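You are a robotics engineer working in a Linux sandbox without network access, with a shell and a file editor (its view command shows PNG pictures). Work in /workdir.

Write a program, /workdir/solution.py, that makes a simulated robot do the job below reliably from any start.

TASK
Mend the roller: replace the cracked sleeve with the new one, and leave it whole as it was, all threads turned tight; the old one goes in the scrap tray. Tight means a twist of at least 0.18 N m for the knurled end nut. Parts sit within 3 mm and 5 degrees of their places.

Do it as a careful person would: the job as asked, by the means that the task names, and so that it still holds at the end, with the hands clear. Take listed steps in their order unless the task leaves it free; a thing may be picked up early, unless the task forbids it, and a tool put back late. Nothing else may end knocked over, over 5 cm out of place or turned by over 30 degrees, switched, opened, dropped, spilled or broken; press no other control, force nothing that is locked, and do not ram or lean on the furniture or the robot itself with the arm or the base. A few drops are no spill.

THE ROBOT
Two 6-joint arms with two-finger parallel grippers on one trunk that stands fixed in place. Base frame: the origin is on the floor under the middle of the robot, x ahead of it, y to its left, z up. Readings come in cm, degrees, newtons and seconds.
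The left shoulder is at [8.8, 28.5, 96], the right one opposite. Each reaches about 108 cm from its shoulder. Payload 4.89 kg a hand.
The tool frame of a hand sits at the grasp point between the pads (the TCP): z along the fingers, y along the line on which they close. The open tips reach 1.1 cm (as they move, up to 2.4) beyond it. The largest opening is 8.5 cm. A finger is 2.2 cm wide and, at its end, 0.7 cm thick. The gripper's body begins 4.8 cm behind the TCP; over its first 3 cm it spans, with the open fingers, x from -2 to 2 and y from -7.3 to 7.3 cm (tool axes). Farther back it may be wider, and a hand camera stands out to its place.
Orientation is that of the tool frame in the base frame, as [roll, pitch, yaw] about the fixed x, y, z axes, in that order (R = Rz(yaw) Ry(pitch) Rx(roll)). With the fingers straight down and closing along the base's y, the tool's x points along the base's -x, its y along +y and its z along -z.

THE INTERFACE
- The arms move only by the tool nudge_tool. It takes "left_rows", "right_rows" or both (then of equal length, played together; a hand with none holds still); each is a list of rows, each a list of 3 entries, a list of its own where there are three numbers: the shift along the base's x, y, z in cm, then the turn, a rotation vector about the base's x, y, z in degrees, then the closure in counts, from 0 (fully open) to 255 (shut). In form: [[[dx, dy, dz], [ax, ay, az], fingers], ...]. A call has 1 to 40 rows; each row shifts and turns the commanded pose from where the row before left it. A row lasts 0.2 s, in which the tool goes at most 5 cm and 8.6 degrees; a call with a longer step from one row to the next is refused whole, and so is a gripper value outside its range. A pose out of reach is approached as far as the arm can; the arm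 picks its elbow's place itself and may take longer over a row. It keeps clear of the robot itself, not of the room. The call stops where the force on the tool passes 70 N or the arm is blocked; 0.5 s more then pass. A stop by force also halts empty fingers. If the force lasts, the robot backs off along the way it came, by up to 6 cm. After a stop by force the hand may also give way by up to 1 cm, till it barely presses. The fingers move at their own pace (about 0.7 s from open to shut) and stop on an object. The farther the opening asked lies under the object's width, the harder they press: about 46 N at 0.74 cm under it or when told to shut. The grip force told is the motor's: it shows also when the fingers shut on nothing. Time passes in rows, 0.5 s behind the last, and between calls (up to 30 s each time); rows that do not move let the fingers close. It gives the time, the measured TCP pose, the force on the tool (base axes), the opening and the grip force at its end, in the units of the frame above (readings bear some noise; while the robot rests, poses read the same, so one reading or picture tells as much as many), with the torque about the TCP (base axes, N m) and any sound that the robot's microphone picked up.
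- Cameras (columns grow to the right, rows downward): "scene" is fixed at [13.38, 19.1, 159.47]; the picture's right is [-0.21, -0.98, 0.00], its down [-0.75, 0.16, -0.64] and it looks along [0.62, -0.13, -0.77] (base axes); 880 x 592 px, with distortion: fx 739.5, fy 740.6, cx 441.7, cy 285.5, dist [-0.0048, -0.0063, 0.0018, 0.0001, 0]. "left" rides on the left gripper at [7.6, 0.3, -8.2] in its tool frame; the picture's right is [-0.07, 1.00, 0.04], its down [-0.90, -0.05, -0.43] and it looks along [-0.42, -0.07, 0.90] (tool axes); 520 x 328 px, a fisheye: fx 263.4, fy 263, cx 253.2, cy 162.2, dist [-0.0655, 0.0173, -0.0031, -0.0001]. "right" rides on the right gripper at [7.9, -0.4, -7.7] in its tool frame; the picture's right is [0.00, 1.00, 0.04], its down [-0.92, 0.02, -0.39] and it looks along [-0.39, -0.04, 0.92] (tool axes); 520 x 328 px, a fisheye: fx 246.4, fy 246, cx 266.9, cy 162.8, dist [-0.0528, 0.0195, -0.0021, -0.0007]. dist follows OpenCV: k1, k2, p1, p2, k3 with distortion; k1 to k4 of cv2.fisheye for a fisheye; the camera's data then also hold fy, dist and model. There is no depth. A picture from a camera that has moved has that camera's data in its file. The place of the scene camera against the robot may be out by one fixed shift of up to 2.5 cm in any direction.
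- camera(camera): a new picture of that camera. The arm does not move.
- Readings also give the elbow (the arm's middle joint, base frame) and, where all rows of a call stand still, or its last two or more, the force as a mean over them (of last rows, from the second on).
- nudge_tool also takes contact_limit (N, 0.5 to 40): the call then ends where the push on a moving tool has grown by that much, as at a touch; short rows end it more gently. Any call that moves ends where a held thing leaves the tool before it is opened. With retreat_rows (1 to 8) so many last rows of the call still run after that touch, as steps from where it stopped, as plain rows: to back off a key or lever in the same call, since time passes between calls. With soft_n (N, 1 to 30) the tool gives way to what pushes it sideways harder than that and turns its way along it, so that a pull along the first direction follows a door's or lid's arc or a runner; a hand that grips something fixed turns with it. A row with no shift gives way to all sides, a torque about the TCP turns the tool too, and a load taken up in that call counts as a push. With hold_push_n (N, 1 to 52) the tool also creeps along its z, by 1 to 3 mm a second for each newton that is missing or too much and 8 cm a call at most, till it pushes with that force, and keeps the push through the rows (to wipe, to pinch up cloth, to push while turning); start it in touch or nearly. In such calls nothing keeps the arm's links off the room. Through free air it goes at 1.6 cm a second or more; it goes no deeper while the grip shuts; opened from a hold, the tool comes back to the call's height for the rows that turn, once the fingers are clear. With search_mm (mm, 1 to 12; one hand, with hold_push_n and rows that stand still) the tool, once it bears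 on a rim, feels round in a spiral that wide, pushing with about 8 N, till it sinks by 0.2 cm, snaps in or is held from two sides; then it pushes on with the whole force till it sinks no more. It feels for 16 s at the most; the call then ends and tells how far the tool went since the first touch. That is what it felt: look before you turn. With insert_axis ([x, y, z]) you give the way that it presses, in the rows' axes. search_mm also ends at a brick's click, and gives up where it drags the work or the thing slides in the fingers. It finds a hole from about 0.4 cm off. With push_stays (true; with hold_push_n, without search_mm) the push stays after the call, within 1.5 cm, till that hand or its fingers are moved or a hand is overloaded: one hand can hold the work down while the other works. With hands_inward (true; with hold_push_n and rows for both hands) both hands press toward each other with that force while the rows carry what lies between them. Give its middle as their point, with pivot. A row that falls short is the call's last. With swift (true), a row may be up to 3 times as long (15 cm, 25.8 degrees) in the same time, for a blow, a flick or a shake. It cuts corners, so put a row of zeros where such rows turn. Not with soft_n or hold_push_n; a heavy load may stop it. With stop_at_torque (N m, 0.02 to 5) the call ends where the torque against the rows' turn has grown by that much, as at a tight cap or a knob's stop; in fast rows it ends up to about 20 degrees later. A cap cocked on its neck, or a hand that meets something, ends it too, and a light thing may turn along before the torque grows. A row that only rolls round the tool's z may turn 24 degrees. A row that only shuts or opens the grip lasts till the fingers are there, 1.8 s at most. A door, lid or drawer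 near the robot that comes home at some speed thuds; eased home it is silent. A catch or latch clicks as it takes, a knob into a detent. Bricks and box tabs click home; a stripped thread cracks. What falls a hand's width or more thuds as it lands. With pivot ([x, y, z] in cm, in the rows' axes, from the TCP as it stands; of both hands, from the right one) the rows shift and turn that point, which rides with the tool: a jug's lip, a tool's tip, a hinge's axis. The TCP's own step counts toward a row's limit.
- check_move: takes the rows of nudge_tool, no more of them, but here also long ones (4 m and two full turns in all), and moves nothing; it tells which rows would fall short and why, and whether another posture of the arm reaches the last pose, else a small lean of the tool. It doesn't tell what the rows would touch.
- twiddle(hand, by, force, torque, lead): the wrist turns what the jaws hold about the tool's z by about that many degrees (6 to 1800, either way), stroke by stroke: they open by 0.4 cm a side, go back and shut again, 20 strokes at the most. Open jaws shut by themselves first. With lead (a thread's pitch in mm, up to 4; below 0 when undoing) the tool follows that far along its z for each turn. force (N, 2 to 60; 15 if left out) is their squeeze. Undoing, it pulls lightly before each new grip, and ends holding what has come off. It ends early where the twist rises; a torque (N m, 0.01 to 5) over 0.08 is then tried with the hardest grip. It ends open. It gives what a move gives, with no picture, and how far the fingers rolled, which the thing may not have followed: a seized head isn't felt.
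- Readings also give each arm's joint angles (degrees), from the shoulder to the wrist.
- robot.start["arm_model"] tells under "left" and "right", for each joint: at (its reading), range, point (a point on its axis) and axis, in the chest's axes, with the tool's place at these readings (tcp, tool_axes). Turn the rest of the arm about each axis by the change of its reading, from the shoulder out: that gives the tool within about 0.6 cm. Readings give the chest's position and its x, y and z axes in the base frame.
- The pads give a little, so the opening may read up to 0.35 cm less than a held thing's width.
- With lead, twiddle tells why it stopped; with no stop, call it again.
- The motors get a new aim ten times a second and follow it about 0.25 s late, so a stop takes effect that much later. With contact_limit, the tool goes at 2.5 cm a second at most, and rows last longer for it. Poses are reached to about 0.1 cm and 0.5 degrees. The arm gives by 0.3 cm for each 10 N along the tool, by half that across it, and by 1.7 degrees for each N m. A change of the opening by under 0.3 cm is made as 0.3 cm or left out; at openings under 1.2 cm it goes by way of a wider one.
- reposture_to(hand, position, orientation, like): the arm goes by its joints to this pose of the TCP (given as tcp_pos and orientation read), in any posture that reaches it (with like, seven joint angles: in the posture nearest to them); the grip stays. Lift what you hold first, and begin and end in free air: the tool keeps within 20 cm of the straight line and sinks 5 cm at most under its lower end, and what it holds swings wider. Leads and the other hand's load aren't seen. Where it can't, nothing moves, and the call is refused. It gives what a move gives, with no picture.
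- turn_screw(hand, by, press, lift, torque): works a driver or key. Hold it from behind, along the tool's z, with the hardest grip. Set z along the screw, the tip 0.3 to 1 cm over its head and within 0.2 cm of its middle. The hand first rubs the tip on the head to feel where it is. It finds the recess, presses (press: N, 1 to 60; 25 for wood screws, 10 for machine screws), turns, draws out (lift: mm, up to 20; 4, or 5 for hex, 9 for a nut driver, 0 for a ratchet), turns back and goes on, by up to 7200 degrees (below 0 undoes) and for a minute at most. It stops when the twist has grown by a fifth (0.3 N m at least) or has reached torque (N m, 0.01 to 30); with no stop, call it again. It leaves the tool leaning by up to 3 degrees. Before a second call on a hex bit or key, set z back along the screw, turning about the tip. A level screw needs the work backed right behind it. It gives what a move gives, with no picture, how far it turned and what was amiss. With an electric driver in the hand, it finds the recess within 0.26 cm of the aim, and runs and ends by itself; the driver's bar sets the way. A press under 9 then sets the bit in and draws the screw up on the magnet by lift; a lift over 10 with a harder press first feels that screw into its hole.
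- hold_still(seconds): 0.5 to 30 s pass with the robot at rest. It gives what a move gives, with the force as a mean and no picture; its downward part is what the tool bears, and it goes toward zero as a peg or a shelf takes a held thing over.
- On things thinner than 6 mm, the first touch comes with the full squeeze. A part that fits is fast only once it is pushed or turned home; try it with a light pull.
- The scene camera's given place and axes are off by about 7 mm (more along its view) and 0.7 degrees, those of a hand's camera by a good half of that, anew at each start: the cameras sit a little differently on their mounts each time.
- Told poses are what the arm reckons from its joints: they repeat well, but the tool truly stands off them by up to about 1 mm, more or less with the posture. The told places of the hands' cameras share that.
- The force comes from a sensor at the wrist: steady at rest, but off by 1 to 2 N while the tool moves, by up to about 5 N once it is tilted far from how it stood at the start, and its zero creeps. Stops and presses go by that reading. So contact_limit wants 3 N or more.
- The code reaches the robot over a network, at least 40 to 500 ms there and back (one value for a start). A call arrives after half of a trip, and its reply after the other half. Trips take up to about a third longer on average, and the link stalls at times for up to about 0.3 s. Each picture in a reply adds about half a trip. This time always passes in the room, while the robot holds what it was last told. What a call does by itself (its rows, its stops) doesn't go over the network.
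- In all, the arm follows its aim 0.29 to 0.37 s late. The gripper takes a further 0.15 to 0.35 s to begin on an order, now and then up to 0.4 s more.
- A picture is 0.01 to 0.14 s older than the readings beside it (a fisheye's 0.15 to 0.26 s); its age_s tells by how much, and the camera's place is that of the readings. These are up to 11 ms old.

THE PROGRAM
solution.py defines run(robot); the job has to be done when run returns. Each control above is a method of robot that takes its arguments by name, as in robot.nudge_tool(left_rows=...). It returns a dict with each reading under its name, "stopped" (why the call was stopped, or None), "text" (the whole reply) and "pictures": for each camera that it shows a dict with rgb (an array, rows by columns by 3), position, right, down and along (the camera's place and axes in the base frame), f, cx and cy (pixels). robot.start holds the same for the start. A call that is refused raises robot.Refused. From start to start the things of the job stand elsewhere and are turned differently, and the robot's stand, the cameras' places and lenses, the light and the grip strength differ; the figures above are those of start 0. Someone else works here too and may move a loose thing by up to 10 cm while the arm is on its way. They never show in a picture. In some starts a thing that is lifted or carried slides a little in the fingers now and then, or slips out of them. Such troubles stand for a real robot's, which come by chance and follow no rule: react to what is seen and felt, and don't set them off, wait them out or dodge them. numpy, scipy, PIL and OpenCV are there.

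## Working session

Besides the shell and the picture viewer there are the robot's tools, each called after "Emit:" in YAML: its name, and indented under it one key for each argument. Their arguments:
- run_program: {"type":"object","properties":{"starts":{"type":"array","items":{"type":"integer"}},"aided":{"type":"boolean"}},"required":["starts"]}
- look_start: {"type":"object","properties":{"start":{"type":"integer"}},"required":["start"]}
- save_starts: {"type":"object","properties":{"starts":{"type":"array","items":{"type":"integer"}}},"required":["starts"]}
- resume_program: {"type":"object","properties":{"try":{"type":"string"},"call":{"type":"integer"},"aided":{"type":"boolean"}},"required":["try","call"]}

Start 0 reads:
clock: 0.0
left_tcp_pos: [63.14, 40.14, 111.39]
left_orientation: [180.0, 0.0, 180.0]
left_ft_force: [-0.1, -0.1, -0.2]
left_ft_torque: [0.01, -0.01, 0.01]
left_gripper_width: 8.52
left_grasp_force: 0.0
left_joint angles: [-11.7, 8.7, 0.0, 84.8, 93.5, 90.0, -11.7]
left_elbow: [12.43, 42.6, 137.98]
right_tcp_pos: [52.71, -19.03, 120.29]
right_orientation: [180.0, 0.0, -180.0]
right_ft_force: [-0.1, 0.1, -0.1]
right_ft_torque: [-0.02, -0.02, -0.01]
right_gripper_width: 8.52
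right_grasp_force: 0.0
right_joint angles: [11.3, 2.1, 0.0, 79.1, 81.2, 90.0, 11.3]
right_elbow: [7.4, -41.01, 138.51]
chest position: [-0.0, 0.01, 95.99]
chest axes: [[1.0, 0.0001, 0.0], [-0.0001, 1.0, 0.0], [0.0, 0.0, 1.0]]
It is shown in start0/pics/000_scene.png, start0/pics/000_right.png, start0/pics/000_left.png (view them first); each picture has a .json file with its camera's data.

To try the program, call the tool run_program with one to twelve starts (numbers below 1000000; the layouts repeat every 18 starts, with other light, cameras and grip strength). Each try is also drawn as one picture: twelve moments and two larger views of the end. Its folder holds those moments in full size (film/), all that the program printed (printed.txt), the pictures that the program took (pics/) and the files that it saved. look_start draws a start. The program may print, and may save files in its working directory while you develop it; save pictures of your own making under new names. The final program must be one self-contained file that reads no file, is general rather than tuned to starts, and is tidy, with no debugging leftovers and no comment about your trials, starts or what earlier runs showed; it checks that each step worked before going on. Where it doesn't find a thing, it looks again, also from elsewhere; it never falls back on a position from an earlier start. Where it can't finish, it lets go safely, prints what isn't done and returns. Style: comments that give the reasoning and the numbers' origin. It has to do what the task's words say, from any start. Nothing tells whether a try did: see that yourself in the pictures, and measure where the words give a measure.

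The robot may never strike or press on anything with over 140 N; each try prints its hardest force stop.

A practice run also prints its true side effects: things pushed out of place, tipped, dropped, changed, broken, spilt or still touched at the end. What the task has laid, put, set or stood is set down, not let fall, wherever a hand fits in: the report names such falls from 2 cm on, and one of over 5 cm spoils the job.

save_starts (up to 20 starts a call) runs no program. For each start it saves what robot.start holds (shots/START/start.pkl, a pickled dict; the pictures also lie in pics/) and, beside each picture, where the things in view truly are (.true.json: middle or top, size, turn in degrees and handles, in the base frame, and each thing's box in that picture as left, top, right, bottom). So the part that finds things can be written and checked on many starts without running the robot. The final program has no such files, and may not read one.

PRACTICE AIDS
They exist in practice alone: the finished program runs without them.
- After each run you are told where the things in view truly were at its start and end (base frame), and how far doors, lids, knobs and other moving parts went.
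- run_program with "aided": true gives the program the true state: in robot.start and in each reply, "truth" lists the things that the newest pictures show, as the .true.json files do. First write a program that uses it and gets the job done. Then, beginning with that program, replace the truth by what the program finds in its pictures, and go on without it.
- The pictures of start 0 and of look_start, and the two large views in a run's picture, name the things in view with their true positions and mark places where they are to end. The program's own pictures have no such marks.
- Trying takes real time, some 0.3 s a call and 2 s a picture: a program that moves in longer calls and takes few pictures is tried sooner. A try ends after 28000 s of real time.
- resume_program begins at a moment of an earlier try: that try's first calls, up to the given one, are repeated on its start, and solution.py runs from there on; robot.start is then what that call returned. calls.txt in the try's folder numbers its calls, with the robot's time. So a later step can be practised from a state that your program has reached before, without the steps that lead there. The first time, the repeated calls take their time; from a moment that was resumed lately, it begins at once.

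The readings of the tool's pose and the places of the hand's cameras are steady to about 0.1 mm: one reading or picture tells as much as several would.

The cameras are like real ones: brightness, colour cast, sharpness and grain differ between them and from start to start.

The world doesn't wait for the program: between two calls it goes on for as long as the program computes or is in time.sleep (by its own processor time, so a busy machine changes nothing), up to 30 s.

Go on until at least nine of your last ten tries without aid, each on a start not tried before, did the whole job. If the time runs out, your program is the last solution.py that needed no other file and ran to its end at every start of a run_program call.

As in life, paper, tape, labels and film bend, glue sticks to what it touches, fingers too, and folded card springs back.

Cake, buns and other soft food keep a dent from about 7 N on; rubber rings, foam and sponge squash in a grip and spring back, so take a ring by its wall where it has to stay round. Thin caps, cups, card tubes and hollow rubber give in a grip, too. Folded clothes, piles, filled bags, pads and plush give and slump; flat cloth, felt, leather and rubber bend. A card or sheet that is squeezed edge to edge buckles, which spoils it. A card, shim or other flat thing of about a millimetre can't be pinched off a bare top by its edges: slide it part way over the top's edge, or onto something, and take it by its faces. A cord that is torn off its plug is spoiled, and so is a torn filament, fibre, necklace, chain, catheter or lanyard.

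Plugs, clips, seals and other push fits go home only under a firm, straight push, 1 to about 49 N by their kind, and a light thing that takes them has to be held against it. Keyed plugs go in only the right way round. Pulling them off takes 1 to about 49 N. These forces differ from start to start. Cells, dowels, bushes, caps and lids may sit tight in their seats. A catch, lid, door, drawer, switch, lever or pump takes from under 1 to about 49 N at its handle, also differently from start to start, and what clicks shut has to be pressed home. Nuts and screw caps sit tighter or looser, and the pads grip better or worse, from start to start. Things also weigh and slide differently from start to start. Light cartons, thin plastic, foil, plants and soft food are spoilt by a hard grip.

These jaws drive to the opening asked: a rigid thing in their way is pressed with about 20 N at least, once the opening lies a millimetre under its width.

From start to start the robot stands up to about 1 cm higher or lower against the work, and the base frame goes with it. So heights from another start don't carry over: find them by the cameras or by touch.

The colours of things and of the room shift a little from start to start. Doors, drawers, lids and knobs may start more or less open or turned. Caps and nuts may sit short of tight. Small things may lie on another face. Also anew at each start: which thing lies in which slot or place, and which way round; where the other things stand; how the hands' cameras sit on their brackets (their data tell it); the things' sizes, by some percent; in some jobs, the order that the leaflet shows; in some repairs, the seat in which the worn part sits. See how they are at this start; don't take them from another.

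```bash
cd /workdir; ls -laR . | head -50; for f in start0/pics/*.json; do echo $f; cat $f; echo; done; nproc; python3 -c "import cv2, scipy, numpy; print(cv2.__version__, scipy.__version__, numpy.__version__)"
```

```text
.:
total 16
drwxr-xr-x  4 agent agent 4096 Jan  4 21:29 .
drwxr-xr-x 22 root  root  4096 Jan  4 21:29 ..
drwxr-xr-x  2 agent agent 4096 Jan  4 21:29 pics
drwxr-xr-x  3 agent agent 4096 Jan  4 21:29 start0

./pics:
total 8
drwxr-xr-x 2 agent agent 4096 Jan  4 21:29 .
drwxr-xr-x 4 agent agent 4096 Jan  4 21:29 ..

./start0:
total 12
drwxr-xr-x 3 agent agent 4096 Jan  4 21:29 .
drwxr-xr-x 4 agent agent 4096 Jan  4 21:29 ..
drwxr-xr-x 2 agent agent 4096 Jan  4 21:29 pics

./start0/pics:
total 1232
drwxr-xr-x 2 agent agent   4096 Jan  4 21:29 .
drwxr-xr-x 3 agent agent   4096 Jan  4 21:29 ..
-rw-r--r-- 1 agent agent    275 Jan  1  1970 000_left.json
-rw-r--r-- 1 agent agent 263554 Jan  1  1970 000_left.png
-rw-r--r-- 1 agent agent    276 Jan  1  1970 000_right.json
-rw-r--r-- 1 agent agent 275263 Jan  1  1970 000_right.png
-rw-r--r-- 1 agent agent    274 Jan  1  1970 000_scene.json
-rw-r--r-- 1 agent agent 692964 Jan  1  1970 000_scene.png
start0/pics/000_left.json
{"position": [55.44, 40.32, 119.51], "right": [0.0705, 0.9967, -0.042], "down": [0.9034, -0.0459, 0.4264], "along": [0.4231, -0.0679, -0.9036], "f": 263.4, "cx": 253.2, "cy": 162.2, "fy": 263.0, "dist": [-0.0655, 0.0173, -0.0031, -0.0001], "model": "fisheye", "age_s": 0.189}
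start0/pics/000_right.json
{"position": [44.82, -19.46, 127.92], "right": [-0.0042, 0.9991, -0.0431], "down": [0.9202, 0.0206, 0.3907], "along": [0.3913, -0.038, -0.9195], "f": 246.4, "cx": 266.9, "cy": 162.8, "fy": 246.0, "dist": [-0.0528, 0.0195, -0.0021, -0.0007], "model": "fisheye", "age_s": 0.228}
start0/pics/000_scene.json
{"position": [13.38, 19.1, 159.47], "right": [-0.2098, -0.9777, 0.0], "down": [-0.7535, 0.1617, -0.6372], "along": [0.623, -0.1337, -0.7707], "f": 739.5, "cx": 441.7, "cy": 285.5, "fy": 740.6, "dist": [-0.0048, -0.0063, 0.0018, 0.0001, 0], "model": "radial", "age_s": 0.097}
2
4.12.0 1.16.1 2.3.5
```

View /workdir/start0/pics/000_scene.png

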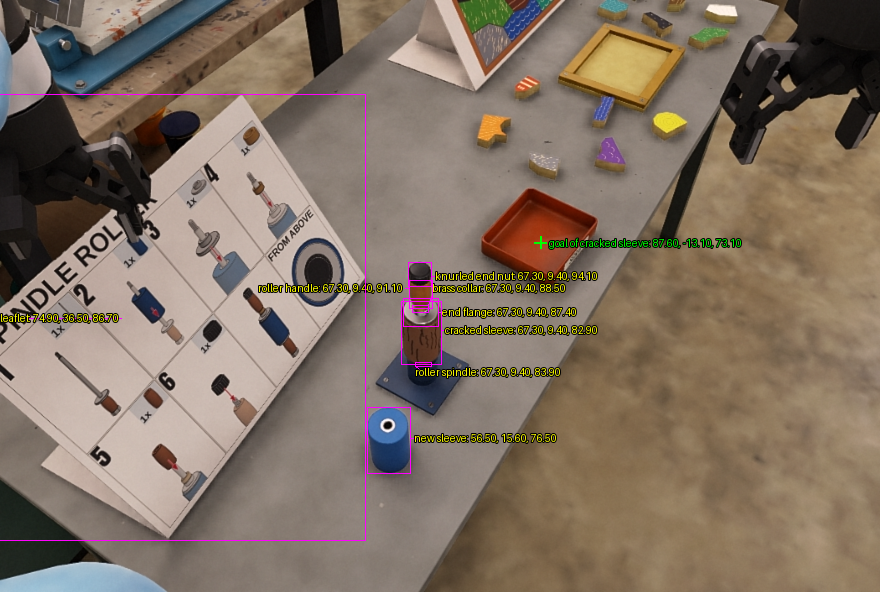

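View /workdir/start0/pics/000_right.png

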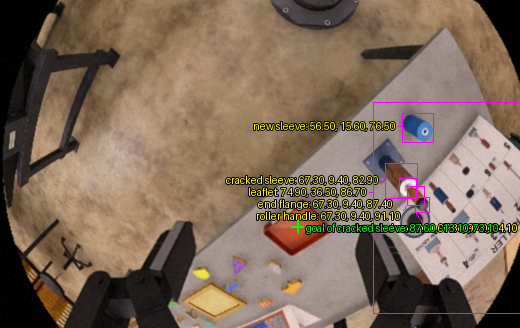

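View /workdir/start0/pics/000_left.png

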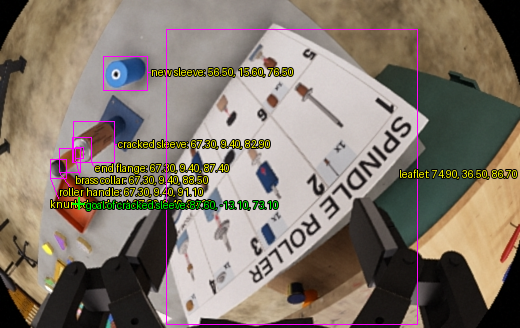

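Emit:
save_starts:
  starts: [0,1,2,3,4,5,6,7,8,9,10,11,12,13,14,15,16,17]

```text
shots/0: start.pkl, pics/000_scene.true.json, pics/000_right.true.json, pics/000_left.true.json
shots/1: start.pkl, pics/000_scene.true.json, pics/000_right.true.json, pics/000_left.true.json
shots/2: start.pkl, pics/000_scene.true.json, pics/000_right.true.json, pics/000_left.true.json
shots/3: start.pkl, pics/000_scene.true.json, pics/000_right.true.json, pics/000_left.true.json
shots/4: start.pkl, pics/000_scene.true.json, pics/000_right.true.json, pics/000_left.true.json
shots/5: start.pkl, pics/000_scene.true.json, pics/000_right.true.json, pics/000_left.true.json
shots/6: start.pkl, pics/000_scene.true.json, pics/000_right.true.json, pics/000_left.true.json
shots/7: start.pkl, pics/000_scene.true.json, pics/000_right.true.json, pics/000_left.true.json
shots/8: start.pkl, pics/000_scene.true.json, pics/000_right.true.json, pics/000_left.true.json
shots/9: start.pkl, pics/000_scene.true.json, pics/000_right.true.json, pics/000_left.true.json
shots/10: start.pkl, pics/000_scene.true.json, pics/000_right.true.json, pics/000_left.true.json
shots/11: start.pkl, pics/000_scene.true.json, pics/000_right.true.json, pics/000_left.true.json
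shots/12: start.pkl, pics/000_scene.true.json, pics/000_right.true.json, pics/000_left.true.json
shots/13: start.pkl, pics/000_scene.true.json, pics/000_right.true.json, pics/000_left.true.json
shots/14: start.pkl, pics/000_scene.true.json, pics/000_right.true.json, pics/000_left.true.json
shots/15: start.pkl, pics/000_scene.true.json, pics/000_right.true.json, pics/000_left.true.json
shots/16: start.pkl, pics/000_scene.true.json, pics/000_right.true.json, pics/000_left.true.json
shots/17: start.pkl, pics/000_scene.true.json, pics/000_right.true.json, pics/000_left.true.json
```

```bash
cd /workdir; ls -R shots/0; cat shots/0/pics/000_scene.true.json; python3 -c "
import pickle
s=pickle.load(open('shots/0/start.pkl','rb'))
for k,v in s.items():
    if k=='pictures':
        for c,p in v.items(): print(c,{a:(b if a!='rgb' else b.shape) for a,b in p.items()})
    else: print(k,repr(v))
"
```

```text
shots/0:
pics
start.pkl

shots/0/pics:
000_left.json
000_left.png
000_left.true.json
000_right.json
000_right.png
000_right.true.json
000_scene.json
000_scene.png
000_scene.true.json
{"time_s": 0.0, "things": [{"name": "new sleeve", "centre": [56.5, 15.6, 76.5], "size": [4.8, 4.6, 7.7], "yaw": -116.0, "tilt": 0, "foot_top_z": [72.7, 80.4], "box": [367, 407, 410, 473]}, {"name": "end flange", "centre": [67.3, 9.4, 87.4], "size": [4.3, 4.0, 1.3], "yaw": -44.0, "tilt": 0, "foot_top_z": [86.8, 88.0], "box": [403, 298, 438, 326]}, {"name": "brass collar", "centre": [67.3, 9.4, 88.5], "size": [1.9, 1.8, 0.9], "yaw": -44.0, "tilt": 0, "foot_top_z": [88.0, 88.9], "box": [412, 305, 428, 312]}, {"name": "roller handle", "centre": [67.3, 9.4, 91.1], "size": [2.5, 2.3, 4.4], "yaw": -44.0, "tilt": 0, "foot_top_z": [88.9, 93.3], "box": [409, 280, 432, 308]}, {"name": "knurled end nut", "centre":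 [67.3, 9.4, 94.1], "size": [2.5, 2.4, 1.6], "yaw": -44.0, "tilt": 0, "foot_top_z": [93.3, 94.9], "box": [408, 262, 431, 286]}, {"name": "cracked sleeve", "centre": [67.3, 9.4, 82.9], "size": [4.8, 4.6, 7.7], "yaw": -44.0, "tilt": 0, "foot_top_z": [79.0, 86.8], "box": [401, 301, 441, 364]}, {"name": "scrap", "top": [87.6, -13.1, 73.1], "size": [14.1, 12.3], "yaw": -48.0}, {"name": "leaflet", "centre": [74.9, 36.5, 86.7], "size": [44.5, 20.4, 28.1], "yaw": -39.0, "tilt": 0, "foot_top_z": [72.7, 100.8], "box": [-20, 94, 365, 540]}, {"name": "roller spindle", "centre": [67.3, 9.4, 83.9], "size": [4.3, 4.3, 21.2], "yaw": -44.0, "tilt": 0, "foot_top_z": [73.2, 94.5], "box": [415, 362, 431, 366]}]}stopped None
text 'clock: 0.0\nleft_tcp_pos: [63.14, 40.14, 111.39]\nleft_orientation: [180.0, 0.0, 180.0]\nleft_ft_force: [-0.1, -0.1, -0.2]\nleft_ft_torque: [0.01, -0.01, 0.01]\nleft_gripper_width: 8.52\nleft_grasp_force: 0.0\nleft_joint angles: [-11.7, 8.7, 0.0, 84.8, 93.5, 90.0, -11.7]\nleft_elbow: [12.43, 42.6, 137.98]\nright_tcp_pos: [52.71, -19.03, 120.29]\nright_orientation: [180.0, 0.0, -180.0]\nright_ft_force: [-0.1, 0.1, -0.1]\nright_ft_torque: [-0.02, -0.02, -0.01]\nright_gripper_width: 8.52\nright_grasp_force: 0.0\nright_joint angles: [11.3, 2.1, 0.0, 79.1, 81.2, 90.0, 11.3]\nright_elbow: [7.4, -41.01, 138.51]\nchest position: [-0.0, 0.01, 95.99]\nchest axes: [[1.0, 0.0001, 0.0], [-0.0001, 1.0, 0.0], [0.0, 0.0, 1.0]]'
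clock 0.0
left_tcp_pos [63.14, 40.14, 111.39]
left_orientation [180.0, 0.0, 180.0]
left_ft_force [-0.1, -0.1, -0.2]
left_ft_torque [0.01, -0.01, 0.01]
left_gripper_width 8.52
left_grasp_force 0.0
left_joint angles [-11.7, 8.7, 0.0, 84.8, 93.5, 90.0, -11.7]
left_elbow [12.43, 42.6, 137.98]
right_tcp_pos [52.71, -19.03, 120.29]
right_orientation [180.0, 0.0, -180.0]
right_ft_force [-0.1, 0.1, -0.1]
right_ft_torque [-0.02, -0.02, -0.01]
right_gripper_width 8.52
right_grasp_force 0.0
right_joint angles [11.3, 2.1, 0.0, 79.1, 81.2, 90.0, 11.3]
right_elbow [7.4, -41.01, 138.51]
chest position [-0.0, 0.01, 95.99]
chest axes [[1.0, 0.0001, 0.0], [-0.0001, 1.0, 0.0], [0.0, 0.0, 1.0]]
scene {'position': array([ 13.38,  19.1 , 159.47]), 'right': array([-0.2098, -0.9777,  0.    ]), 'down': array([-0.7535,  0.1617, -0.6372]), 'along': array([ 0.623 , -0.1337, -0.7707]), 'f': 739.5, 'cx': 441.7, 'cy': 285.5, 'fy': 740.6, 'dist': array([-0.0048, -0.0063,  0.0018,  0.0001,  0.    ]), 'model': 'radial', 'age_s': 0.097, 'rgb': (592, 880, 3)}
right {'position': array([ 44.82, -19.46, 127.92]), 'right': array([-0.0042,  0.9991, -0.0431]), 'down': array([0.9202, 0.0206, 0.3907]), 'along': array([ 0.3913, -0.038 , -0.9195]), 'f': 246.4, 'cx': 266.9, 'cy': 162.8, 'fy': 246.0, 'dist': array([-0.0528,  0.0195, -0.0021, -0.0007]), 'model': 'fisheye', 'age_s': 0.228, 'rgb': (328, 520, 3)}
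left {'position': array([ 55.44,  40.32, 119.51]), 'right': array([ 0.0705,  0.9967, -0.042 ]), 'down': array([ 0.9034, -0.0459,  0.4264]), 'along': array([ 0.4231, -0.0679, -0.9036]), 'f': 263.4, 'cx': 253.2, 'cy': 162.2, 'fy': 263.0, 'dist': array([-0.0655,  0.0173, -0.0031, -0.0001]), 'model': 'fisheye', 'age_s': 0.189, 'rgb': (328, 520, 3)}
arm_model {'left': {'at': [-11.69, 8.72, 0.01, 84.78, 93.5, 89.97, -11.7], 'range': [[-170.0, 170.0], [-95.0, 112.0], [0.0, 0.0], [2.0, 164.0], [-66.0, 273.0], [-170.0, 170.0], [-175.0, 175.0]], 'point': [[6.0, 42.0, 0.0], [8.8, 28.49, 0.0], [8.8, 28.49, 0.0], [12.45, 42.62, 42.01], [50.77, 50.55, 39.61], [53.34, 38.11, 39.61], [63.13, 40.13, 29.61]], 'axis': [[0.0, 0.0, -1.0], [-0.2026, 0.9793, 0.0], [0.0, 0.0, 0.0], [-0.2026, 0.9793, 0.0], [0.2026, -0.9793, 0.0], [0.9793, 0.2026, -0.0001], [0.0, 0.0006, 1.0]], 'slides': [False, False, False, False, False, False, False], 'tcp': [63.13, 40.12, 15.41], 'tool_axes': [[-1.0, 0.0001, 0.0], [0.0001, 1.0, -0.0006], [0.0, -0.0006, -1.0]]}, 'right': {'at': [11.26, 2.13, 0.0, 79.06, 81.19, 89.98, 11.26], 'range': [[-170.0, 170.0], [-95.0, 112.0], [0.0, 0.0], [2.0, 164.0], [-66.0, 273.0], [-170.0, 170.0], [-175.0, 175.0]], 'point': [[6.0, -42.0, 0.0], [3.31, -28.47, 0.0], [3.31, -28.47, 0.0], [7.41, -41.01, 42.47], [45.4, -33.44, 48.48], [42.92, -20.99, 48.48], [52.73, -19.03, 38.48]], 'axis': [[0.0, 0.0, 1.0], [-0.1952, 0.9808, 0.0], [0.0, 0.0, 0.0], [-0.1952, 0.9808, 0.0], [0.1952, -0.9808, 0.0], [-0.9808, -0.1952, -0.0001], [0.0, 0.0004, -1.0]], 'slides': [False, False, False, False, False, False, False], 'tcp': [52.73, -19.03, 24.28], 'tool_axes': [[-1.0, 0.0, 0.0], [0.0, 1.0, 0.0004], [0.0, 0.0004, -1.0]]}}
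```

```bash
cd /workdir; python3 -c "
import json,pickle
for i in range(18):
    s=pickle.load(open(f'shots/{i}/start.pkl','rb'))
    print('---',i, s['left_tcp_pos'],s['right_tcp_pos'],s['chest position'], s['pictures']['scene']['position'], s['pictures']['scene']['along'], s['pictures']['scene']['f'], s['pictures']['left']['f'],s['pictures']['right']['f'])
    seen={}
    for c in ['scene','left','right']:
        for t in json.load(open(f'shots/{i}/pics/000_{c}.true.json'))['things']:
            seen.setdefault(t['name'],t)
    for n,t in sorted(seen.items()):
        print('  ',n,{k:v for k,v in t.items() if k not in('name','box')})
"
python3 -c "
from PIL import Image
for k in range(3):
    W=Image.new('RGB',(880*2,592*3))
    for j in range(6):
        W.paste(Image.open(f'/workdir/shots/{k*6+j}/pics/000_scene.png'),((j%2)*880,(j//2)*592))
    W.save(f'/workdir/pics/m{k}.png')
"
```

```text
--- 0 [63.14, 40.14, 111.39] [52.71, -19.03, 120.29] [-0.0, 0.01, 95.99] [ 13.38  19.1  159.47] [ 0.623  -0.1337 -0.7707] 739.5 263.4 246.4
   brass collar {'centre': [67.3, 9.4, 88.5], 'size': [1.9, 1.8, 0.9], 'yaw': -44.0, 'tilt': 0, 'foot_top_z': [88.0, 88.9]}
   cracked sleeve {'centre': [67.3, 9.4, 82.9], 'size': [4.8, 4.6, 7.7], 'yaw': -44.0, 'tilt': 0, 'foot_top_z': [79.0, 86.8]}
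   end flange {'centre': [67.3, 9.4, 87.4], 'size': [4.3, 4.0, 1.3], 'yaw': -44.0, 'tilt': 0, 'foot_top_z': [86.8, 88.0]}
   knurled end nut {'centre': [67.3, 9.4, 94.1], 'size': [2.5, 2.4, 1.6], 'yaw': -44.0, 'tilt': 0, 'foot_top_z': [93.3, 94.9]}
   leaflet {'centre': [74.9, 36.5, 86.7], 'size': [44.5, 20.4, 28.1], 'yaw': -39.0, 'tilt': 0, 'foot_top_z': [72.7, 100.8]}
   new sleeve {'centre': [56.5, 15.6, 76.5], 'size': [4.8, 4.6, 7.7], 'yaw': -116.0, 'tilt': 0, 'foot_top_z': [72.7, 80.4]}
   roller handle {'centre': [67.3, 9.4, 91.1], 'size': [2.5, 2.3, 4.4], 'yaw': -44.0, 'tilt': 0, 'foot_top_z': [88.9, 93.3]}
   roller spindle {'centre': [67.3, 9.4, 83.9], 'size': [4.3, 4.3, 21.2], 'yaw': -44.0, 'tilt': 0, 'foot_top_z': [73.2, 94.5]}
   scrap {'top': [87.6, -13.1, 73.1], 'size': [14.1, 12.3], 'yaw': -48.0}
--- 1 [50.12, 25.11, 120.22] [51.93, -21.09, 119.89] [0.0, -0.01, 95.99] [152.26 -10.95 137.23] [-0.8311  0.1925 -0.5218] 589.1 244.4 251.1
   brass collar {'centre': [71.9, 5.0, 88.6], 'size': [1.9, 1.8, 0.9], 'yaw': 0.0, 'tilt': 0, 'foot_top_z': [88.1, 89.0]}
   cracked sleeve {'centre': [71.9, 5.0, 83.1], 'size': [4.8, 4.5, 7.6], 'yaw': 0.0, 'tilt': 0, 'foot_top_z': [79.3, 86.9]}
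   end flange {'centre': [71.9, 5.0, 87.5], 'size': [4.2, 4.0, 1.2], 'yaw': 0.0, 'tilt': 0, 'foot_top_z': [86.9, 88.1]}
   knurled end nut {'centre': [71.9, 5.0, 94.1], 'size': [2.5, 2.4, 1.6], 'yaw': 0.0, 'tilt': 0, 'foot_top_z': [93.3, 94.9]}
   new sleeve {'centre': [52.3, -1.5, 76.8], 'size': [4.8, 4.5, 7.6], 'yaw': -96.0, 'tilt': 0, 'foot_top_z': [73.0, 80.6]}
   roller handle {'centre': [71.9, 5.0, 91.1], 'size': [2.4, 2.3, 4.3], 'yaw': 0.0, 'tilt': 0, 'foot_top_z': [89.0, 93.3]}
   scrap {'top': [99.3, 4.0, 73.4], 'size': [14.3, 10.9], 'yaw': 6.0}
--- 2 [51.95, 29.83, 114.54] [50.73, -23.92, 114.76] [-0.01, 0.02, 96.01] [136.35 -32.28 139.85] [-0.7328  0.3293 -0.5954] 555.5 254.2 259.5
   brass collar {'centre': [64.8, 3.8, 89.5], 'size': [2.0, 1.9, 0.9], 'yaw': -5.0, 'tilt': 0, 'foot_top_z': [89.1, 90.0]}
   cracked sleeve {'centre': [64.8, 3.8, 83.8], 'size': [4.9, 4.7, 7.9], 'yaw': -5.0, 'tilt': 0, 'foot_top_z': [79.9, 87.8]}
   end flange {'centre': [64.8, 3.8, 88.4], 'size': [4.3, 4.1, 1.3], 'yaw': -5.0, 'tilt': 0, 'foot_top_z': [87.8, 89.1]}
   knurled end nut {'centre': [64.8, 3.8, 95.2], 'size': [2.6, 2.4, 1.7], 'yaw': -5.0, 'tilt': 0, 'foot_top_z': [94.4, 96.1]}
   leaflet {'centre': [66.9, 38.4, 87.1], 'size': [43.4, 19.9, 27.4], 'yaw': -11.0, 'tilt': 0, 'foot_top_z': [73.4, 100.8]}
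   new sleeve {'centre': [44.7, 7.4, 77.3], 'size': [4.9, 4.7, 7.9], 'yaw': -90.0, 'tilt': 0, 'foot_top_z': [73.4, 81.3]}
   roller handle {'centre': [64.8, 3.8, 92.2], 'size': [2.5, 2.4, 4.4], 'yaw': -5.0, 'tilt': 0, 'foot_top_z': [90.0, 94.4]}
   scrap {'top': [95.6, -2.7, 73.8], 'size': [13.7, 11.5], 'yaw': 13.0}
--- 3 [52.9, 18.51, 116.22] [51.51, -22.07, 119.45] [0.0, -0.02, 96.01] [ 27.96 -13.97 167.69] [ 0.5583  0.2127 -0.8019] 786.1 241.5 246.7
   brass collar {'centre': [75.5, 3.4, 89.0], 'size': [1.9, 1.8, 0.8], 'yaw': -49.0, 'tilt': 0, 'foot_top_z': [88.6, 89.4]}
   cracked sleeve {'centre': [75.5, 3.4, 83.7], 'size': [4.7, 4.4, 7.5], 'yaw': -49.0, 'tilt': 0, 'foot_top_z': [79.9, 87.4]}
   end flange {'centre': [75.5, 3.4, 88.0], 'size': [4.1, 3.9, 1.2], 'yaw': -49.0, 'tilt': 0, 'foot_top_z': [87.4, 88.6]}
   knurled end nut {'centre': [75.5, 3.4, 94.4], 'size': [2.4, 2.3, 1.6], 'yaw': -49.0, 'tilt': 0, 'foot_top_z': [93.6, 95.2]}
   new sleeve {'centre': [70.3, 22.4, 77.5], 'size': [4.7, 4.4, 7.5], 'yaw': 175.0, 'tilt': 0, 'foot_top_z': [73.8, 81.2]}
   roller handle {'centre': [75.5, 3.4, 91.5], 'size': [2.4, 2.3, 4.2], 'yaw': -49.0, 'tilt': 0, 'foot_top_z': [89.4, 93.6]}
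   scrap {'top': [90.0, -21.0, 74.1], 'size': [14.5, 11.1], 'yaw': -41.0}
--- 4 [58.28, 41.1, 111.17] [46.58, -9.03, 114.54] [0.01, 0.02, 95.99] [ -1.78  14.88 143.13] [ 0.8058 -0.1506 -0.5728] 770.6 249.4 260.1
   brass collar {'centre': [65.9, 9.2, 89.0], 'size': [1.9, 1.8, 0.9], 'yaw': -41.0, 'tilt': 0, 'foot_top_z': [88.6, 89.4]}
   cracked sleeve {'centre': [65.9, 9.2, 83.5], 'size': [4.8, 4.6, 7.7], 'yaw': -41.0, 'tilt': 0, 'foot_top_z': [79.6, 87.3]}
   end flange {'centre': [65.9, 9.2, 87.9], 'size': [4.2, 4.0, 1.3], 'yaw': -41.0, 'tilt': 0, 'foot_top_z': [87.3, 88.6]}
   knurled end nut {'centre': [65.9, 9.2, 94.6], 'size': [2.5, 2.4, 1.6], 'yaw': -41.0, 'tilt': 0, 'foot_top_z': [93.8, 95.4]}
   leaflet {'centre': [83.1, 28.8, 86.3], 'size': [41.4, 19.0, 26.2], 'yaw': -52.0, 'tilt': 0, 'foot_top_z': [73.2, 99.4]}
   new sleeve {'centre': [57.0, 20.2, 77.1], 'size': [4.8, 4.6, 7.7], 'yaw': -56.0, 'tilt': 0, 'foot_top_z': [73.2, 80.9]}
   roller handle {'centre': [65.9, 9.2, 91.6], 'size': [2.4, 2.3, 4.3], 'yaw': -41.0, 'tilt': 0, 'foot_top_z': [89.4, 93.8]}
   roller spindle {'centre': [65.9, 9.2, 84.4], 'size': [4.2, 4.2, 21.1], 'yaw': -41.0, 'tilt': 0, 'foot_top_z': [73.8, 95.0]}
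   scrap {'top': [87.2, -13.9, 73.6], 'size': [12.5, 12.2], 'yaw': -50.0}
--- 5 [54.97, 32.43, 118.14] [53.94, -15.19, 116.97] [0.01, -0.02, 95.99] [138.05   2.38 155.57] [-0.6924  0.0044 -0.7215] 595.7 232.9 243.5
   brass collar {'centre': [69.6, 4.9, 90.0], 'size': [2.0, 1.9, 0.9], 'yaw': 2.0, 'tilt': 0, 'foot_top_z': [89.6, 90.5]}
   cracked sleeve {'centre': [69.6, 4.9, 84.3], 'size': [5.0, 4.7, 7.9], 'yaw': 2.0, 'tilt': 0, 'foot_top_z': [80.3, 88.3]}
   end flange {'centre': [69.6, 4.9, 88.9], 'size': [4.4, 4.2, 1.3], 'yaw': 2.0, 'tilt': 0, 'foot_top_z': [88.3, 89.6]}
   knurled end nut {'centre': [69.6, 4.9, 95.8], 'size': [2.6, 2.5, 1.7], 'yaw': 2.0, 'tilt': 0, 'foot_top_z': [94.9, 96.6]}
   leaflet {'centre': [59.1, 44.4, 87.2], 'size': [42.6, 19.5, 26.9], 'yaw': 9.0, 'tilt': 0, 'foot_top_z': [73.8, 100.7]}
   new sleeve {'centre': [46.1, -6.1, 77.8], 'size': [5.0, 4.7, 7.9], 'yaw': 5.0, 'tilt': 0, 'foot_top_z': [73.8, 81.7]}
   roller handle {'centre': [69.6, 4.9, 92.7], 'size': [2.5, 2.4, 4.5], 'yaw': 2.0, 'tilt': 0, 'foot_top_z': [90.5, 94.9]}
   roller spindle {'centre': [69.6, 4.9, 85.3], 'size': [4.4, 4.4, 21.8], 'yaw': 2.0, 'tilt': 0, 'foot_top_z': [74.4, 96.2]}
   scrap {'top': [97.7, 1.2, 74.2], 'size': [12.8, 10.7], 'yaw': -13.0}
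--- 6 [46.28, 10.12, 118.82] [46.24, -31.68, 121.22] [0.01, -0.01, 96.01] [ 70.25 -74.01 152.55] [-0.1188  0.7187 -0.6851] 580.5 232.0 273.0
   brass collar {'centre': [59.6, -7.4, 88.6], 'size': [2.0, 1.9, 0.9], 'yaw': -42.0, 'tilt': 0, 'foot_top_z': [88.2, 89.1]}
   cracked sleeve {'centre': [59.6, -7.4, 83.0], 'size': [4.9, 4.7, 7.8], 'yaw': -42.0, 'tilt': 0, 'foot_top_z': [79.1, 86.9]}
   end flange {'centre': [59.6, -7.4, 87.6], 'size': [4.3, 4.1, 1.3], 'yaw': -42.0, 'tilt': 0, 'foot_top_z': [86.9, 88.2]}
   knurled end nut {'centre': [59.6, -7.4, 94.3], 'size': [2.5, 2.4, 1.7], 'yaw': -42.0, 'tilt': 0, 'foot_top_z': [93.5, 95.1]}
   new sleeve {'centre': [51.4, 7.8, 76.5], 'size': [4.9, 4.7, 7.8], 'yaw': 104.0, 'tilt': 0, 'foot_top_z': [72.6, 80.4]}
   roller handle {'centre': [59.6, -7.4, 91.3], 'size': [2.5, 2.4, 4.4], 'yaw': -42.0, 'tilt': 0, 'foot_top_z': [89.1, 93.5]}
   scrap {'top': [79.4, -26.2, 73.0], 'size': [14.3, 11.4], 'yaw': -42.0}
--- 7 [53.09, 17.92, 117.62] [58.93, -38.96, 113.9] [0.0, -0.0, 96.03] [ 72.35  57.66 146.2 ] [-0.1001 -0.7351 -0.6705] 712.8 242.8 254.5
   brass collar {'centre': [67.5, -6.2, 87.6], 'size': [1.9, 1.8, 0.9], 'yaw': -93.0, 'tilt': 0, 'foot_top_z': [87.2, 88.0]}
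   cracked sleeve {'centre': [67.5, -6.2, 82.2], 'size': [4.7, 4.5, 7.6], 'yaw': -93.0, 'tilt': 0, 'foot_top_z': [78.4, 86.0]}
   end flange {'centre': [67.5, -6.2, 86.6], 'size': [4.2, 4.0, 1.2], 'yaw': -93.0, 'tilt': 0, 'foot_top_z': [86.0, 87.2]}
   grey woodcut piece {'centre': [66.5, -53.1, 73.0], 'size': [5.3, 3.6, 1.7], 'yaw': 35.0, 'tilt': 0, 'foot_top_z': [72.1, 73.9]}
   knurled end nut {'centre': [67.5, -6.2, 93.1], 'size': [2.5, 2.3, 1.6], 'yaw': -93.0, 'tilt': 0, 'foot_top_z': [92.3, 93.9]}
   new sleeve {'centre': [58.4, 1.6, 75.9], 'size': [4.7, 4.5, 7.6], 'yaw': -40.0, 'tilt': 0, 'foot_top_z': [72.1, 79.7]}
   purple woodcut piece {'centre': [57.4, -54.3, 73.1], 'size': [7.1, 4.5, 1.8], 'yaw': 77.0, 'tilt': 0, 'foot_top_z': [72.2, 74.0]}
   roller handle {'centre': [67.5, -6.2, 90.2], 'size': [2.4, 2.3, 4.3], 'yaw': -93.0, 'tilt': 0, 'foot_top_z': [88.0, 92.3]}
   scrap {'top': [61.0, -36.7, 72.5], 'size': [13.4, 11.1], 'yaw': -73.0}
   scrap tray {'centre': [61.0, -36.7, 73.6], 'size': [14.0, 11.7, 2.9], 'yaw': -73.0, 'tilt': 0, 'foot_top_z': [72.1, 75.0]}
--- 8 [54.6, 35.46, 116.78] [55.01, -10.63, 109.39] [0.02, -0.0, 96.0] [ 85.89 -53.82 148.48] [-0.1559  0.7209 -0.6752] 537.3 246.2 258.4
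   brass collar {'centre': [79.5, 14.1, 87.8], 'size': [1.9, 1.8, 0.8], 'yaw': -47.0, 'tilt': 0, 'foot_top_z': [87.4, 88.2]}
   cracked sleeve {'centre': [79.5, 14.1, 82.4], 'size': [4.6, 4.4, 7.4], 'yaw': -47.0, 'tilt': 0, 'foot_top_z': [78.7, 86.1]}
   end flange {'centre': [79.5, 14.1, 86.7], 'size': [4.1, 3.9, 1.2], 'yaw': -47.0, 'tilt': 0, 'foot_top_z': [86.1, 87.4]}
   knurled end nut {'centre': [79.5, 14.1, 93.2], 'size': [2.4, 2.3, 1.6], 'yaw': -47.0, 'tilt': 0, 'foot_top_z': [92.4, 93.9]}
   new sleeve {'centre': [68.8, 22.6, 76.3], 'size': [4.6, 4.4, 7.4], 'yaw': -75.0, 'tilt': 0, 'foot_top_z': [72.6, 80.0]}
   roller handle {'centre': [79.5, 14.1, 90.3], 'size': [2.4, 2.2, 4.2], 'yaw': -47.0, 'tilt': 0, 'foot_top_z': [88.2, 92.4]}
   scrap {'top': [97.1, -6.6, 73.0], 'size': [13.7, 12.1], 'yaw': -62.0}
--- 9 [55.31, 29.13, 119.59] [52.89, -18.5, 117.59] [0.01, -0.02, 96.0] [ 11.46 -23.21 152.84] [ 0.6779  0.2501 -0.6913] 699.0 243.4 253.1
   brass collar {'centre': [64.7, 4.0, 89.2], 'size': [2.0, 1.9, 0.9], 'yaw': -38.0, 'tilt': 0, 'foot_top_z': [88.8, 89.6]}
   cracked sleeve {'centre': [64.7, 4.0, 83.5], 'size': [5.0, 4.7, 7.9], 'yaw': -38.0, 'tilt': 0, 'foot_top_z': [79.5, 87.5]}
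   end flange {'centre': [64.7, 4.0, 88.1], 'size': [4.4, 4.1, 1.3], 'yaw': -38.0, 'tilt': 0, 'foot_top_z': [87.5, 88.8]}
   knurled end nut {'centre': [64.7, 4.0, 94.9], 'size': [2.6, 2.4, 1.7], 'yaw': -38.0, 'tilt': 0, 'foot_top_z': [94.1, 95.8]}
   new sleeve {'centre': [48.5, 19.7, 77.0], 'size': [5.0, 4.7, 7.9], 'yaw': 17.0, 'tilt': 0, 'foot_top_z': [73.0, 80.9]}
   roller handle {'centre': [64.7, 4.0, 91.9], 'size': [2.5, 2.4, 4.5], 'yaw': -38.0, 'tilt': 0, 'foot_top_z': [89.6, 94.1]}
   scrap {'top': [83.4, -17.1, 73.4], 'size': [13.1, 11.8], 'yaw': -26.0}
--- 10 [60.51, 43.02, 115.43] [53.02, -18.32, 114.2] [0.03, 0.0, 96.01] [-15.44  11.4  177.43] [ 0.7322  0.0021 -0.681 ] 793.9 239.9 250.1
   brass collar {'centre': [75.9, 13.2, 87.9], 'size': [1.9, 1.8, 0.9], 'yaw': -48.0, 'tilt': 0, 'foot_top_z': [87.5, 88.4]}
   cracked sleeve {'centre': [75.9, 13.2, 82.4], 'size': [4.8, 4.5, 7.6], 'yaw': -48.0, 'tilt': 0, 'foot_top_z': [78.6, 86.3]}
   end flange {'centre': [75.9, 13.2, 86.9], 'size': [4.2, 4.0, 1.2], 'yaw': -48.0, 'tilt': 0, 'foot_top_z': [86.3, 87.5]}
   knurled end nut {'centre': [75.9, 13.2, 93.5], 'size': [2.5, 2.4, 1.6], 'yaw': -48.0, 'tilt': 0, 'foot_top_z': [92.7, 94.3]}
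   new sleeve {'centre': [63.4, 19.1, 76.1], 'size': [4.8, 4.5, 7.6], 'yaw': 82.0, 'tilt': 0, 'foot_top_z': [72.3, 80.0]}
   roller handle {'centre': [75.9, 13.2, 90.5], 'size': [2.4, 2.3, 4.3], 'yaw': -48.0, 'tilt': 0, 'foot_top_z': [88.4, 92.7]}
   scrap {'top': [94.0, -11.9, 72.7], 'size': [13.9, 12.1], 'yaw': -47.0}
--- 11 [48.65, 27.84, 117.53] [51.47, -22.17, 112.5] [-0.0, 0.0, 96.01] [  1.27  15.49 147.37] [ 0.8063 -0.1849 -0.5619] 793.9 236.3 243.5
   brass collar {'centre': [71.6, 2.5, 90.2], 'size': [2.0, 1.9, 0.9], 'yaw': -50.0, 'tilt': 0, 'foot_top_z': [89.7, 90.6]}
   cracked sleeve {'centre': [71.6, 2.5, 84.4], 'size': [5.1, 4.8, 8.1], 'yaw': -50.0, 'tilt': 0, 'foot_top_z': [80.3, 88.4]}
   end flange {'centre': [71.6, 2.5, 89.1], 'size': [4.4, 4.2, 1.3], 'yaw': -50.0, 'tilt': 0, 'foot_top_z': [88.4, 89.7]}
   knurled end nut {'centre': [71.6, 2.5, 96.0], 'size': [2.6, 2.5, 1.7], 'yaw': -50.0, 'tilt': 0, 'foot_top_z': [95.2, 96.9]}
   new sleeve {'centre': [69.2, 21.2, 77.7], 'size': [5.1, 4.8, 8.1], 'yaw': -163.0, 'tilt': 0, 'foot_top_z': [73.7, 81.8]}
   roller handle {'centre': [71.6, 2.5, 92.9], 'size': [2.6, 2.4, 4.5], 'yaw': -50.0, 'tilt': 0, 'foot_top_z': [90.6, 95.2]}
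   scrap {'top': [86.7, -21.8, 74.1], 'size': [12.6, 12.0], 'yaw': -59.0}
--- 12 [54.39, 13.37, 112.91] [45.18, -33.22, 117.25] [0.01, 0.0, 96.02] [ 27.05 -77.16 146.45] [ 0.2993  0.6812 -0.6681] 571.8 242.2 235.7
   brass collar {'centre': [57.6, -11.7, 87.9], 'size': [1.9, 1.8, 0.9], 'yaw': -92.0, 'tilt': 0, 'foot_top_z': [87.4, 88.3]}
   cracked sleeve {'centre': [57.6, -11.7, 82.4], 'size': [4.8, 4.6, 7.7], 'yaw': -92.0, 'tilt': 0, 'foot_top_z': [78.5, 86.2]}
   end flange {'centre': [57.6, -11.7, 86.8], 'size': [4.2, 4.0, 1.2], 'yaw': -92.0, 'tilt': 0, 'foot_top_z': [86.2, 87.5]}
   knurled end nut {'centre': [57.6, -11.7, 93.4], 'size': [2.5, 2.4, 1.6], 'yaw': -92.0, 'tilt': 0, 'foot_top_z': [92.6, 94.3]}
   new sleeve {'centre': [54.6, -0.2, 76.0], 'size': [4.8, 4.6, 7.7], 'yaw': 160.0, 'tilt': 0, 'foot_top_z': [72.2, 79.9]}
   roller handle {'centre': [57.6, -11.7, 90.5], 'size': [2.4, 2.3, 4.3], 'yaw': -92.0, 'tilt': 0, 'foot_top_z': [88.3, 92.6]}
   roller spindle {'centre': [57.6, -11.7, 83.3], 'size': [4.2, 4.2, 21.1], 'yaw': -92.0, 'tilt': 0, 'foot_top_z': [72.8, 93.8]}
   scrap {'top': [56.2, -39.5, 72.6], 'size': [13.7, 11.9], 'yaw': -73.0}
--- 13 [50.45, 24.39, 117.72] [45.62, -12.96, 121.65] [-0.0, -0.01, 95.99] [ 58.4  -75.36 138.84] [ 0.024   0.8329 -0.5528] 644.2 241.1 247.3
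   brass collar {'centre': [60.2, 2.3, 90.3], 'size': [2.0, 1.9, 0.9], 'yaw': -39.0, 'tilt': 0, 'foot_top_z': [89.9, 90.8]}
   cracked sleeve {'centre': [60.2, 2.3, 84.5], 'size': [5.1, 4.8, 8.1], 'yaw': -39.0, 'tilt': 0, 'foot_top_z': [80.5, 88.6]}
   end flange {'centre': [60.2, 2.3, 89.2], 'size': [4.5, 4.2, 1.3], 'yaw': -39.0, 'tilt': 0, 'foot_top_z': [88.6, 89.9]}
   knurled end nut {'centre': [60.2, 2.3, 96.2], 'size': [2.6, 2.5, 1.7], 'yaw': -39.0, 'tilt': 0, 'foot_top_z': [95.3, 97.1]}
   new sleeve {'centre': [50.1, 20.8, 77.8], 'size': [5.1, 4.8, 8.1], 'yaw': 110.0, 'tilt': 0, 'foot_top_z': [73.8, 81.9]}
   roller handle {'centre': [60.2, 2.3, 93.1], 'size': [2.6, 2.4, 4.6], 'yaw': -39.0, 'tilt': 0, 'foot_top_z': [90.8, 95.3]}
   roller spindle {'centre': [60.2, 2.3, 85.5], 'size': [4.5, 4.5, 22.2], 'yaw': -39.0, 'tilt': 0, 'foot_top_z': [74.4, 96.6]}
   scrap {'top': [82.8, -20.2, 74.2], 'size': [13.3, 11.7], 'yaw': -35.0}
--- 14 [55.31, 9.33, 112.82] [60.29, -30.89, 115.32] [-0.01, -0.01, 96.02] [-18.06  10.16 182.05] [ 0.6693 -0.1654 -0.7243] 786.1 261.4 248.7
   brass collar {'centre': [58.9, -9.3, 88.1], 'size': [1.9, 1.8, 0.8], 'yaw': -45.0, 'tilt': 0, 'foot_top_z': [87.6, 88.5]}
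   cracked sleeve {'centre': [58.9, -9.3, 82.7], 'size': [4.7, 4.5, 7.5], 'yaw': -45.0, 'tilt': 0, 'foot_top_z': [78.9, 86.4]}
   end flange {'centre': [58.9, -9.3, 87.0], 'size': [4.1, 3.9, 1.2], 'yaw': -45.0, 'tilt': 0, 'foot_top_z': [86.4, 87.6]}
   knurled end nut {'centre': [58.9, -9.3, 93.5], 'size': [2.4, 2.3, 1.6], 'yaw': -45.0, 'tilt': 0, 'foot_top_z': [92.7, 94.3]}
   leaflet {'centre': [78.8, 22.8, 85.3], 'size': [39.8, 18.3, 25.2], 'yaw': -47.0, 'tilt': 0, 'foot_top_z': [72.7, 97.8]}
   new sleeve {'centre': [63.0, 6.3, 76.4], 'size': [4.7, 4.5, 7.5], 'yaw': -61.0, 'tilt': 0, 'foot_top_z': [72.7, 80.2]}
   roller handle {'centre': [58.9, -9.3, 90.6], 'size': [2.4, 2.3, 4.2], 'yaw': -45.0, 'tilt': 0, 'foot_top_z': [88.5, 92.7]}
   roller spindle {'centre': [58.9, -9.3, 83.6], 'size': [4.1, 4.1, 20.7], 'yaw': -45.0, 'tilt': 0, 'foot_top_z': [73.2, 93.9]}
   scrap {'top': [76.5, -29.7, 73.1], 'size': [12.7, 10.6], 'yaw': -44.0}
   scrap tray {'centre': [76.5, -29.7, 74.2], 'size': [13.3, 11.2, 3.1], 'yaw': -44.0, 'tilt': 0, 'foot_top_z': [72.7, 75.8]}
--- 15 [52.0, 20.77, 117.96] [55.03, -25.13, 112.88] [-0.0, -0.0, 95.99] [ 14.06  23.41 157.44] [ 0.4574 -0.4022 -0.7931] 739.9 251.4 253.3
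   brass collar {'centre': [63.0, -3.4, 88.9], 'size': [2.1, 2.0, 0.9], 'yaw': -90.0, 'tilt': 0, 'foot_top_z': [88.4, 89.3]}
   cracked sleeve {'centre': [63.0, -3.4, 82.9], 'size': [5.2, 4.9, 8.2], 'yaw': -90.0, 'tilt': 0, 'foot_top_z': [78.8, 87.1]}
   end flange {'centre': [63.0, -3.4, 87.7], 'size': [4.5, 4.3, 1.3], 'yaw': -90.0, 'tilt': 0, 'foot_top_z': [87.1, 88.4]}
   knurled end nut {'centre': [63.0, -3.4, 94.8], 'size': [2.7, 2.5, 1.8], 'yaw': -90.0, 'tilt': 0, 'foot_top_z': [94.0, 95.7]}
   new sleeve {'centre': [58.3, 20.7, 76.1], 'size': [5.2, 4.9, 8.2], 'yaw': 32.0, 'tilt': 0, 'foot_top_z': [72.0, 80.3]}
   roller handle {'centre': [63.0, -3.4, 91.6], 'size': [2.6, 2.5, 4.6], 'yaw': -90.0, 'tilt': 0, 'foot_top_z': [89.3, 94.0]}
   roller spindle {'centre': [63.0, -3.4, 83.9], 'size': [4.5, 4.5, 22.6], 'yaw': -90.0, 'tilt': 0, 'foot_top_z': [72.6, 95.3]}
   scrap {'top': [58.4, -34.2, 72.4], 'size': [13.0, 11.2], 'yaw': -93.0}
   scrap tray {'centre': [58.4, -34.2, 73.5], 'size': [13.6, 11.7, 3.0], 'yaw': -93.0, 'tilt': 0, 'foot_top_z': [72.0, 75.1]}
--- 16 [51.86, 21.3, 111.03] [50.39, -24.49, 119.73] [-0.01, -0.01, 95.98] [ 38.48 -72.52 139.74] [ 0.3262  0.7365 -0.5925] 561.0 232.9 241.9
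   brass collar {'centre': [72.5, 0.2, 89.1], 'size': [2.0, 1.9, 0.9], 'yaw': -92.0, 'tilt': 0, 'foot_top_z': [88.7, 89.6]}
   cracked sleeve {'centre': [72.5, 0.2, 83.3], 'size': [5.0, 4.8, 8.0], 'yaw': -92.0, 'tilt': 0, 'foot_top_z': [79.3, 87.4]}
   end flange {'centre': [72.5, 0.2, 88.0], 'size': [4.4, 4.2, 1.3], 'yaw': -92.0, 'tilt': 0, 'foot_top_z': [87.4, 88.7]}
   knurled end nut {'centre': [72.5, 0.2, 94.9], 'size': [2.6, 2.5, 1.7], 'yaw': -92.0, 'tilt': 0, 'foot_top_z': [94.1, 95.8]}
   new sleeve {'centre': [84.0, 10.8, 76.7], 'size': [5.0, 4.8, 8.0], 'yaw': 40.0, 'tilt': 0, 'foot_top_z': [72.7, 80.7]}
   roller handle {'centre': [72.5, 0.2, 91.8], 'size': [2.6, 2.4, 4.5], 'yaw': -92.0, 'tilt': 0, 'foot_top_z': [89.6, 94.1]}
   roller spindle {'centre': [72.5, 0.2, 84.3], 'size': [4.4, 4.4, 22.1], 'yaw': -92.0, 'tilt': 0, 'foot_top_z': [73.3, 95.4]}
   scrap {'top': [66.0, -29.5, 73.1], 'size': [14.2, 10.7], 'yaw': -79.0}
--- 17 [55.8, 35.73, 119.33] [52.13, -20.64, 116.16] [-0.01, -0.0, 96.02] [ 15.71  26.23 163.21] [ 0.5561 -0.2273 -0.7994] 755.4 248.2 245.6
   brass collar {'centre': [63.8, 7.8, 88.8], 'size': [2.0, 1.9, 0.9], 'yaw': -39.0, 'tilt': 0, 'foot_top_z': [88.3, 89.2]}
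   cracked sleeve {'centre': [63.8, 7.8, 83.0], 'size': [5.0, 4.8, 8.0], 'yaw': -39.0, 'tilt': 0, 'foot_top_z': [79.0, 87.0]}
   end flange {'centre': [63.8, 7.8, 87.7], 'size': [4.4, 4.2, 1.3], 'yaw': -39.0, 'tilt': 0, 'foot_top_z': [87.0, 88.3]}
   knurled end nut {'centre': [63.8, 7.8, 94.6], 'size': [2.6, 2.5, 1.7], 'yaw': -39.0, 'tilt': 0, 'foot_top_z': [93.7, 95.4]}
   leaflet {'centre': [76.8, 39.2, 84.7], 'size': [38.9, 17.9, 24.6], 'yaw': -49.0, 'tilt': 0, 'foot_top_z': [72.4, 97.0]}
   new sleeve {'centre': [55.6, 18.1, 76.4], 'size': [5.0, 4.8, 8.0], 'yaw': 4.0, 'tilt': 0, 'foot_top_z': [72.4, 80.4]}
   roller handle {'centre': [63.8, 7.8, 91.5], 'size': [2.5, 2.4, 4.5], 'yaw': -39.0, 'tilt': 0, 'foot_top_z': [89.2, 93.7]}
   scrap {'top': [81.8, -14.0, 72.8], 'size': [12.6, 11.8], 'yaw': -40.0}
```

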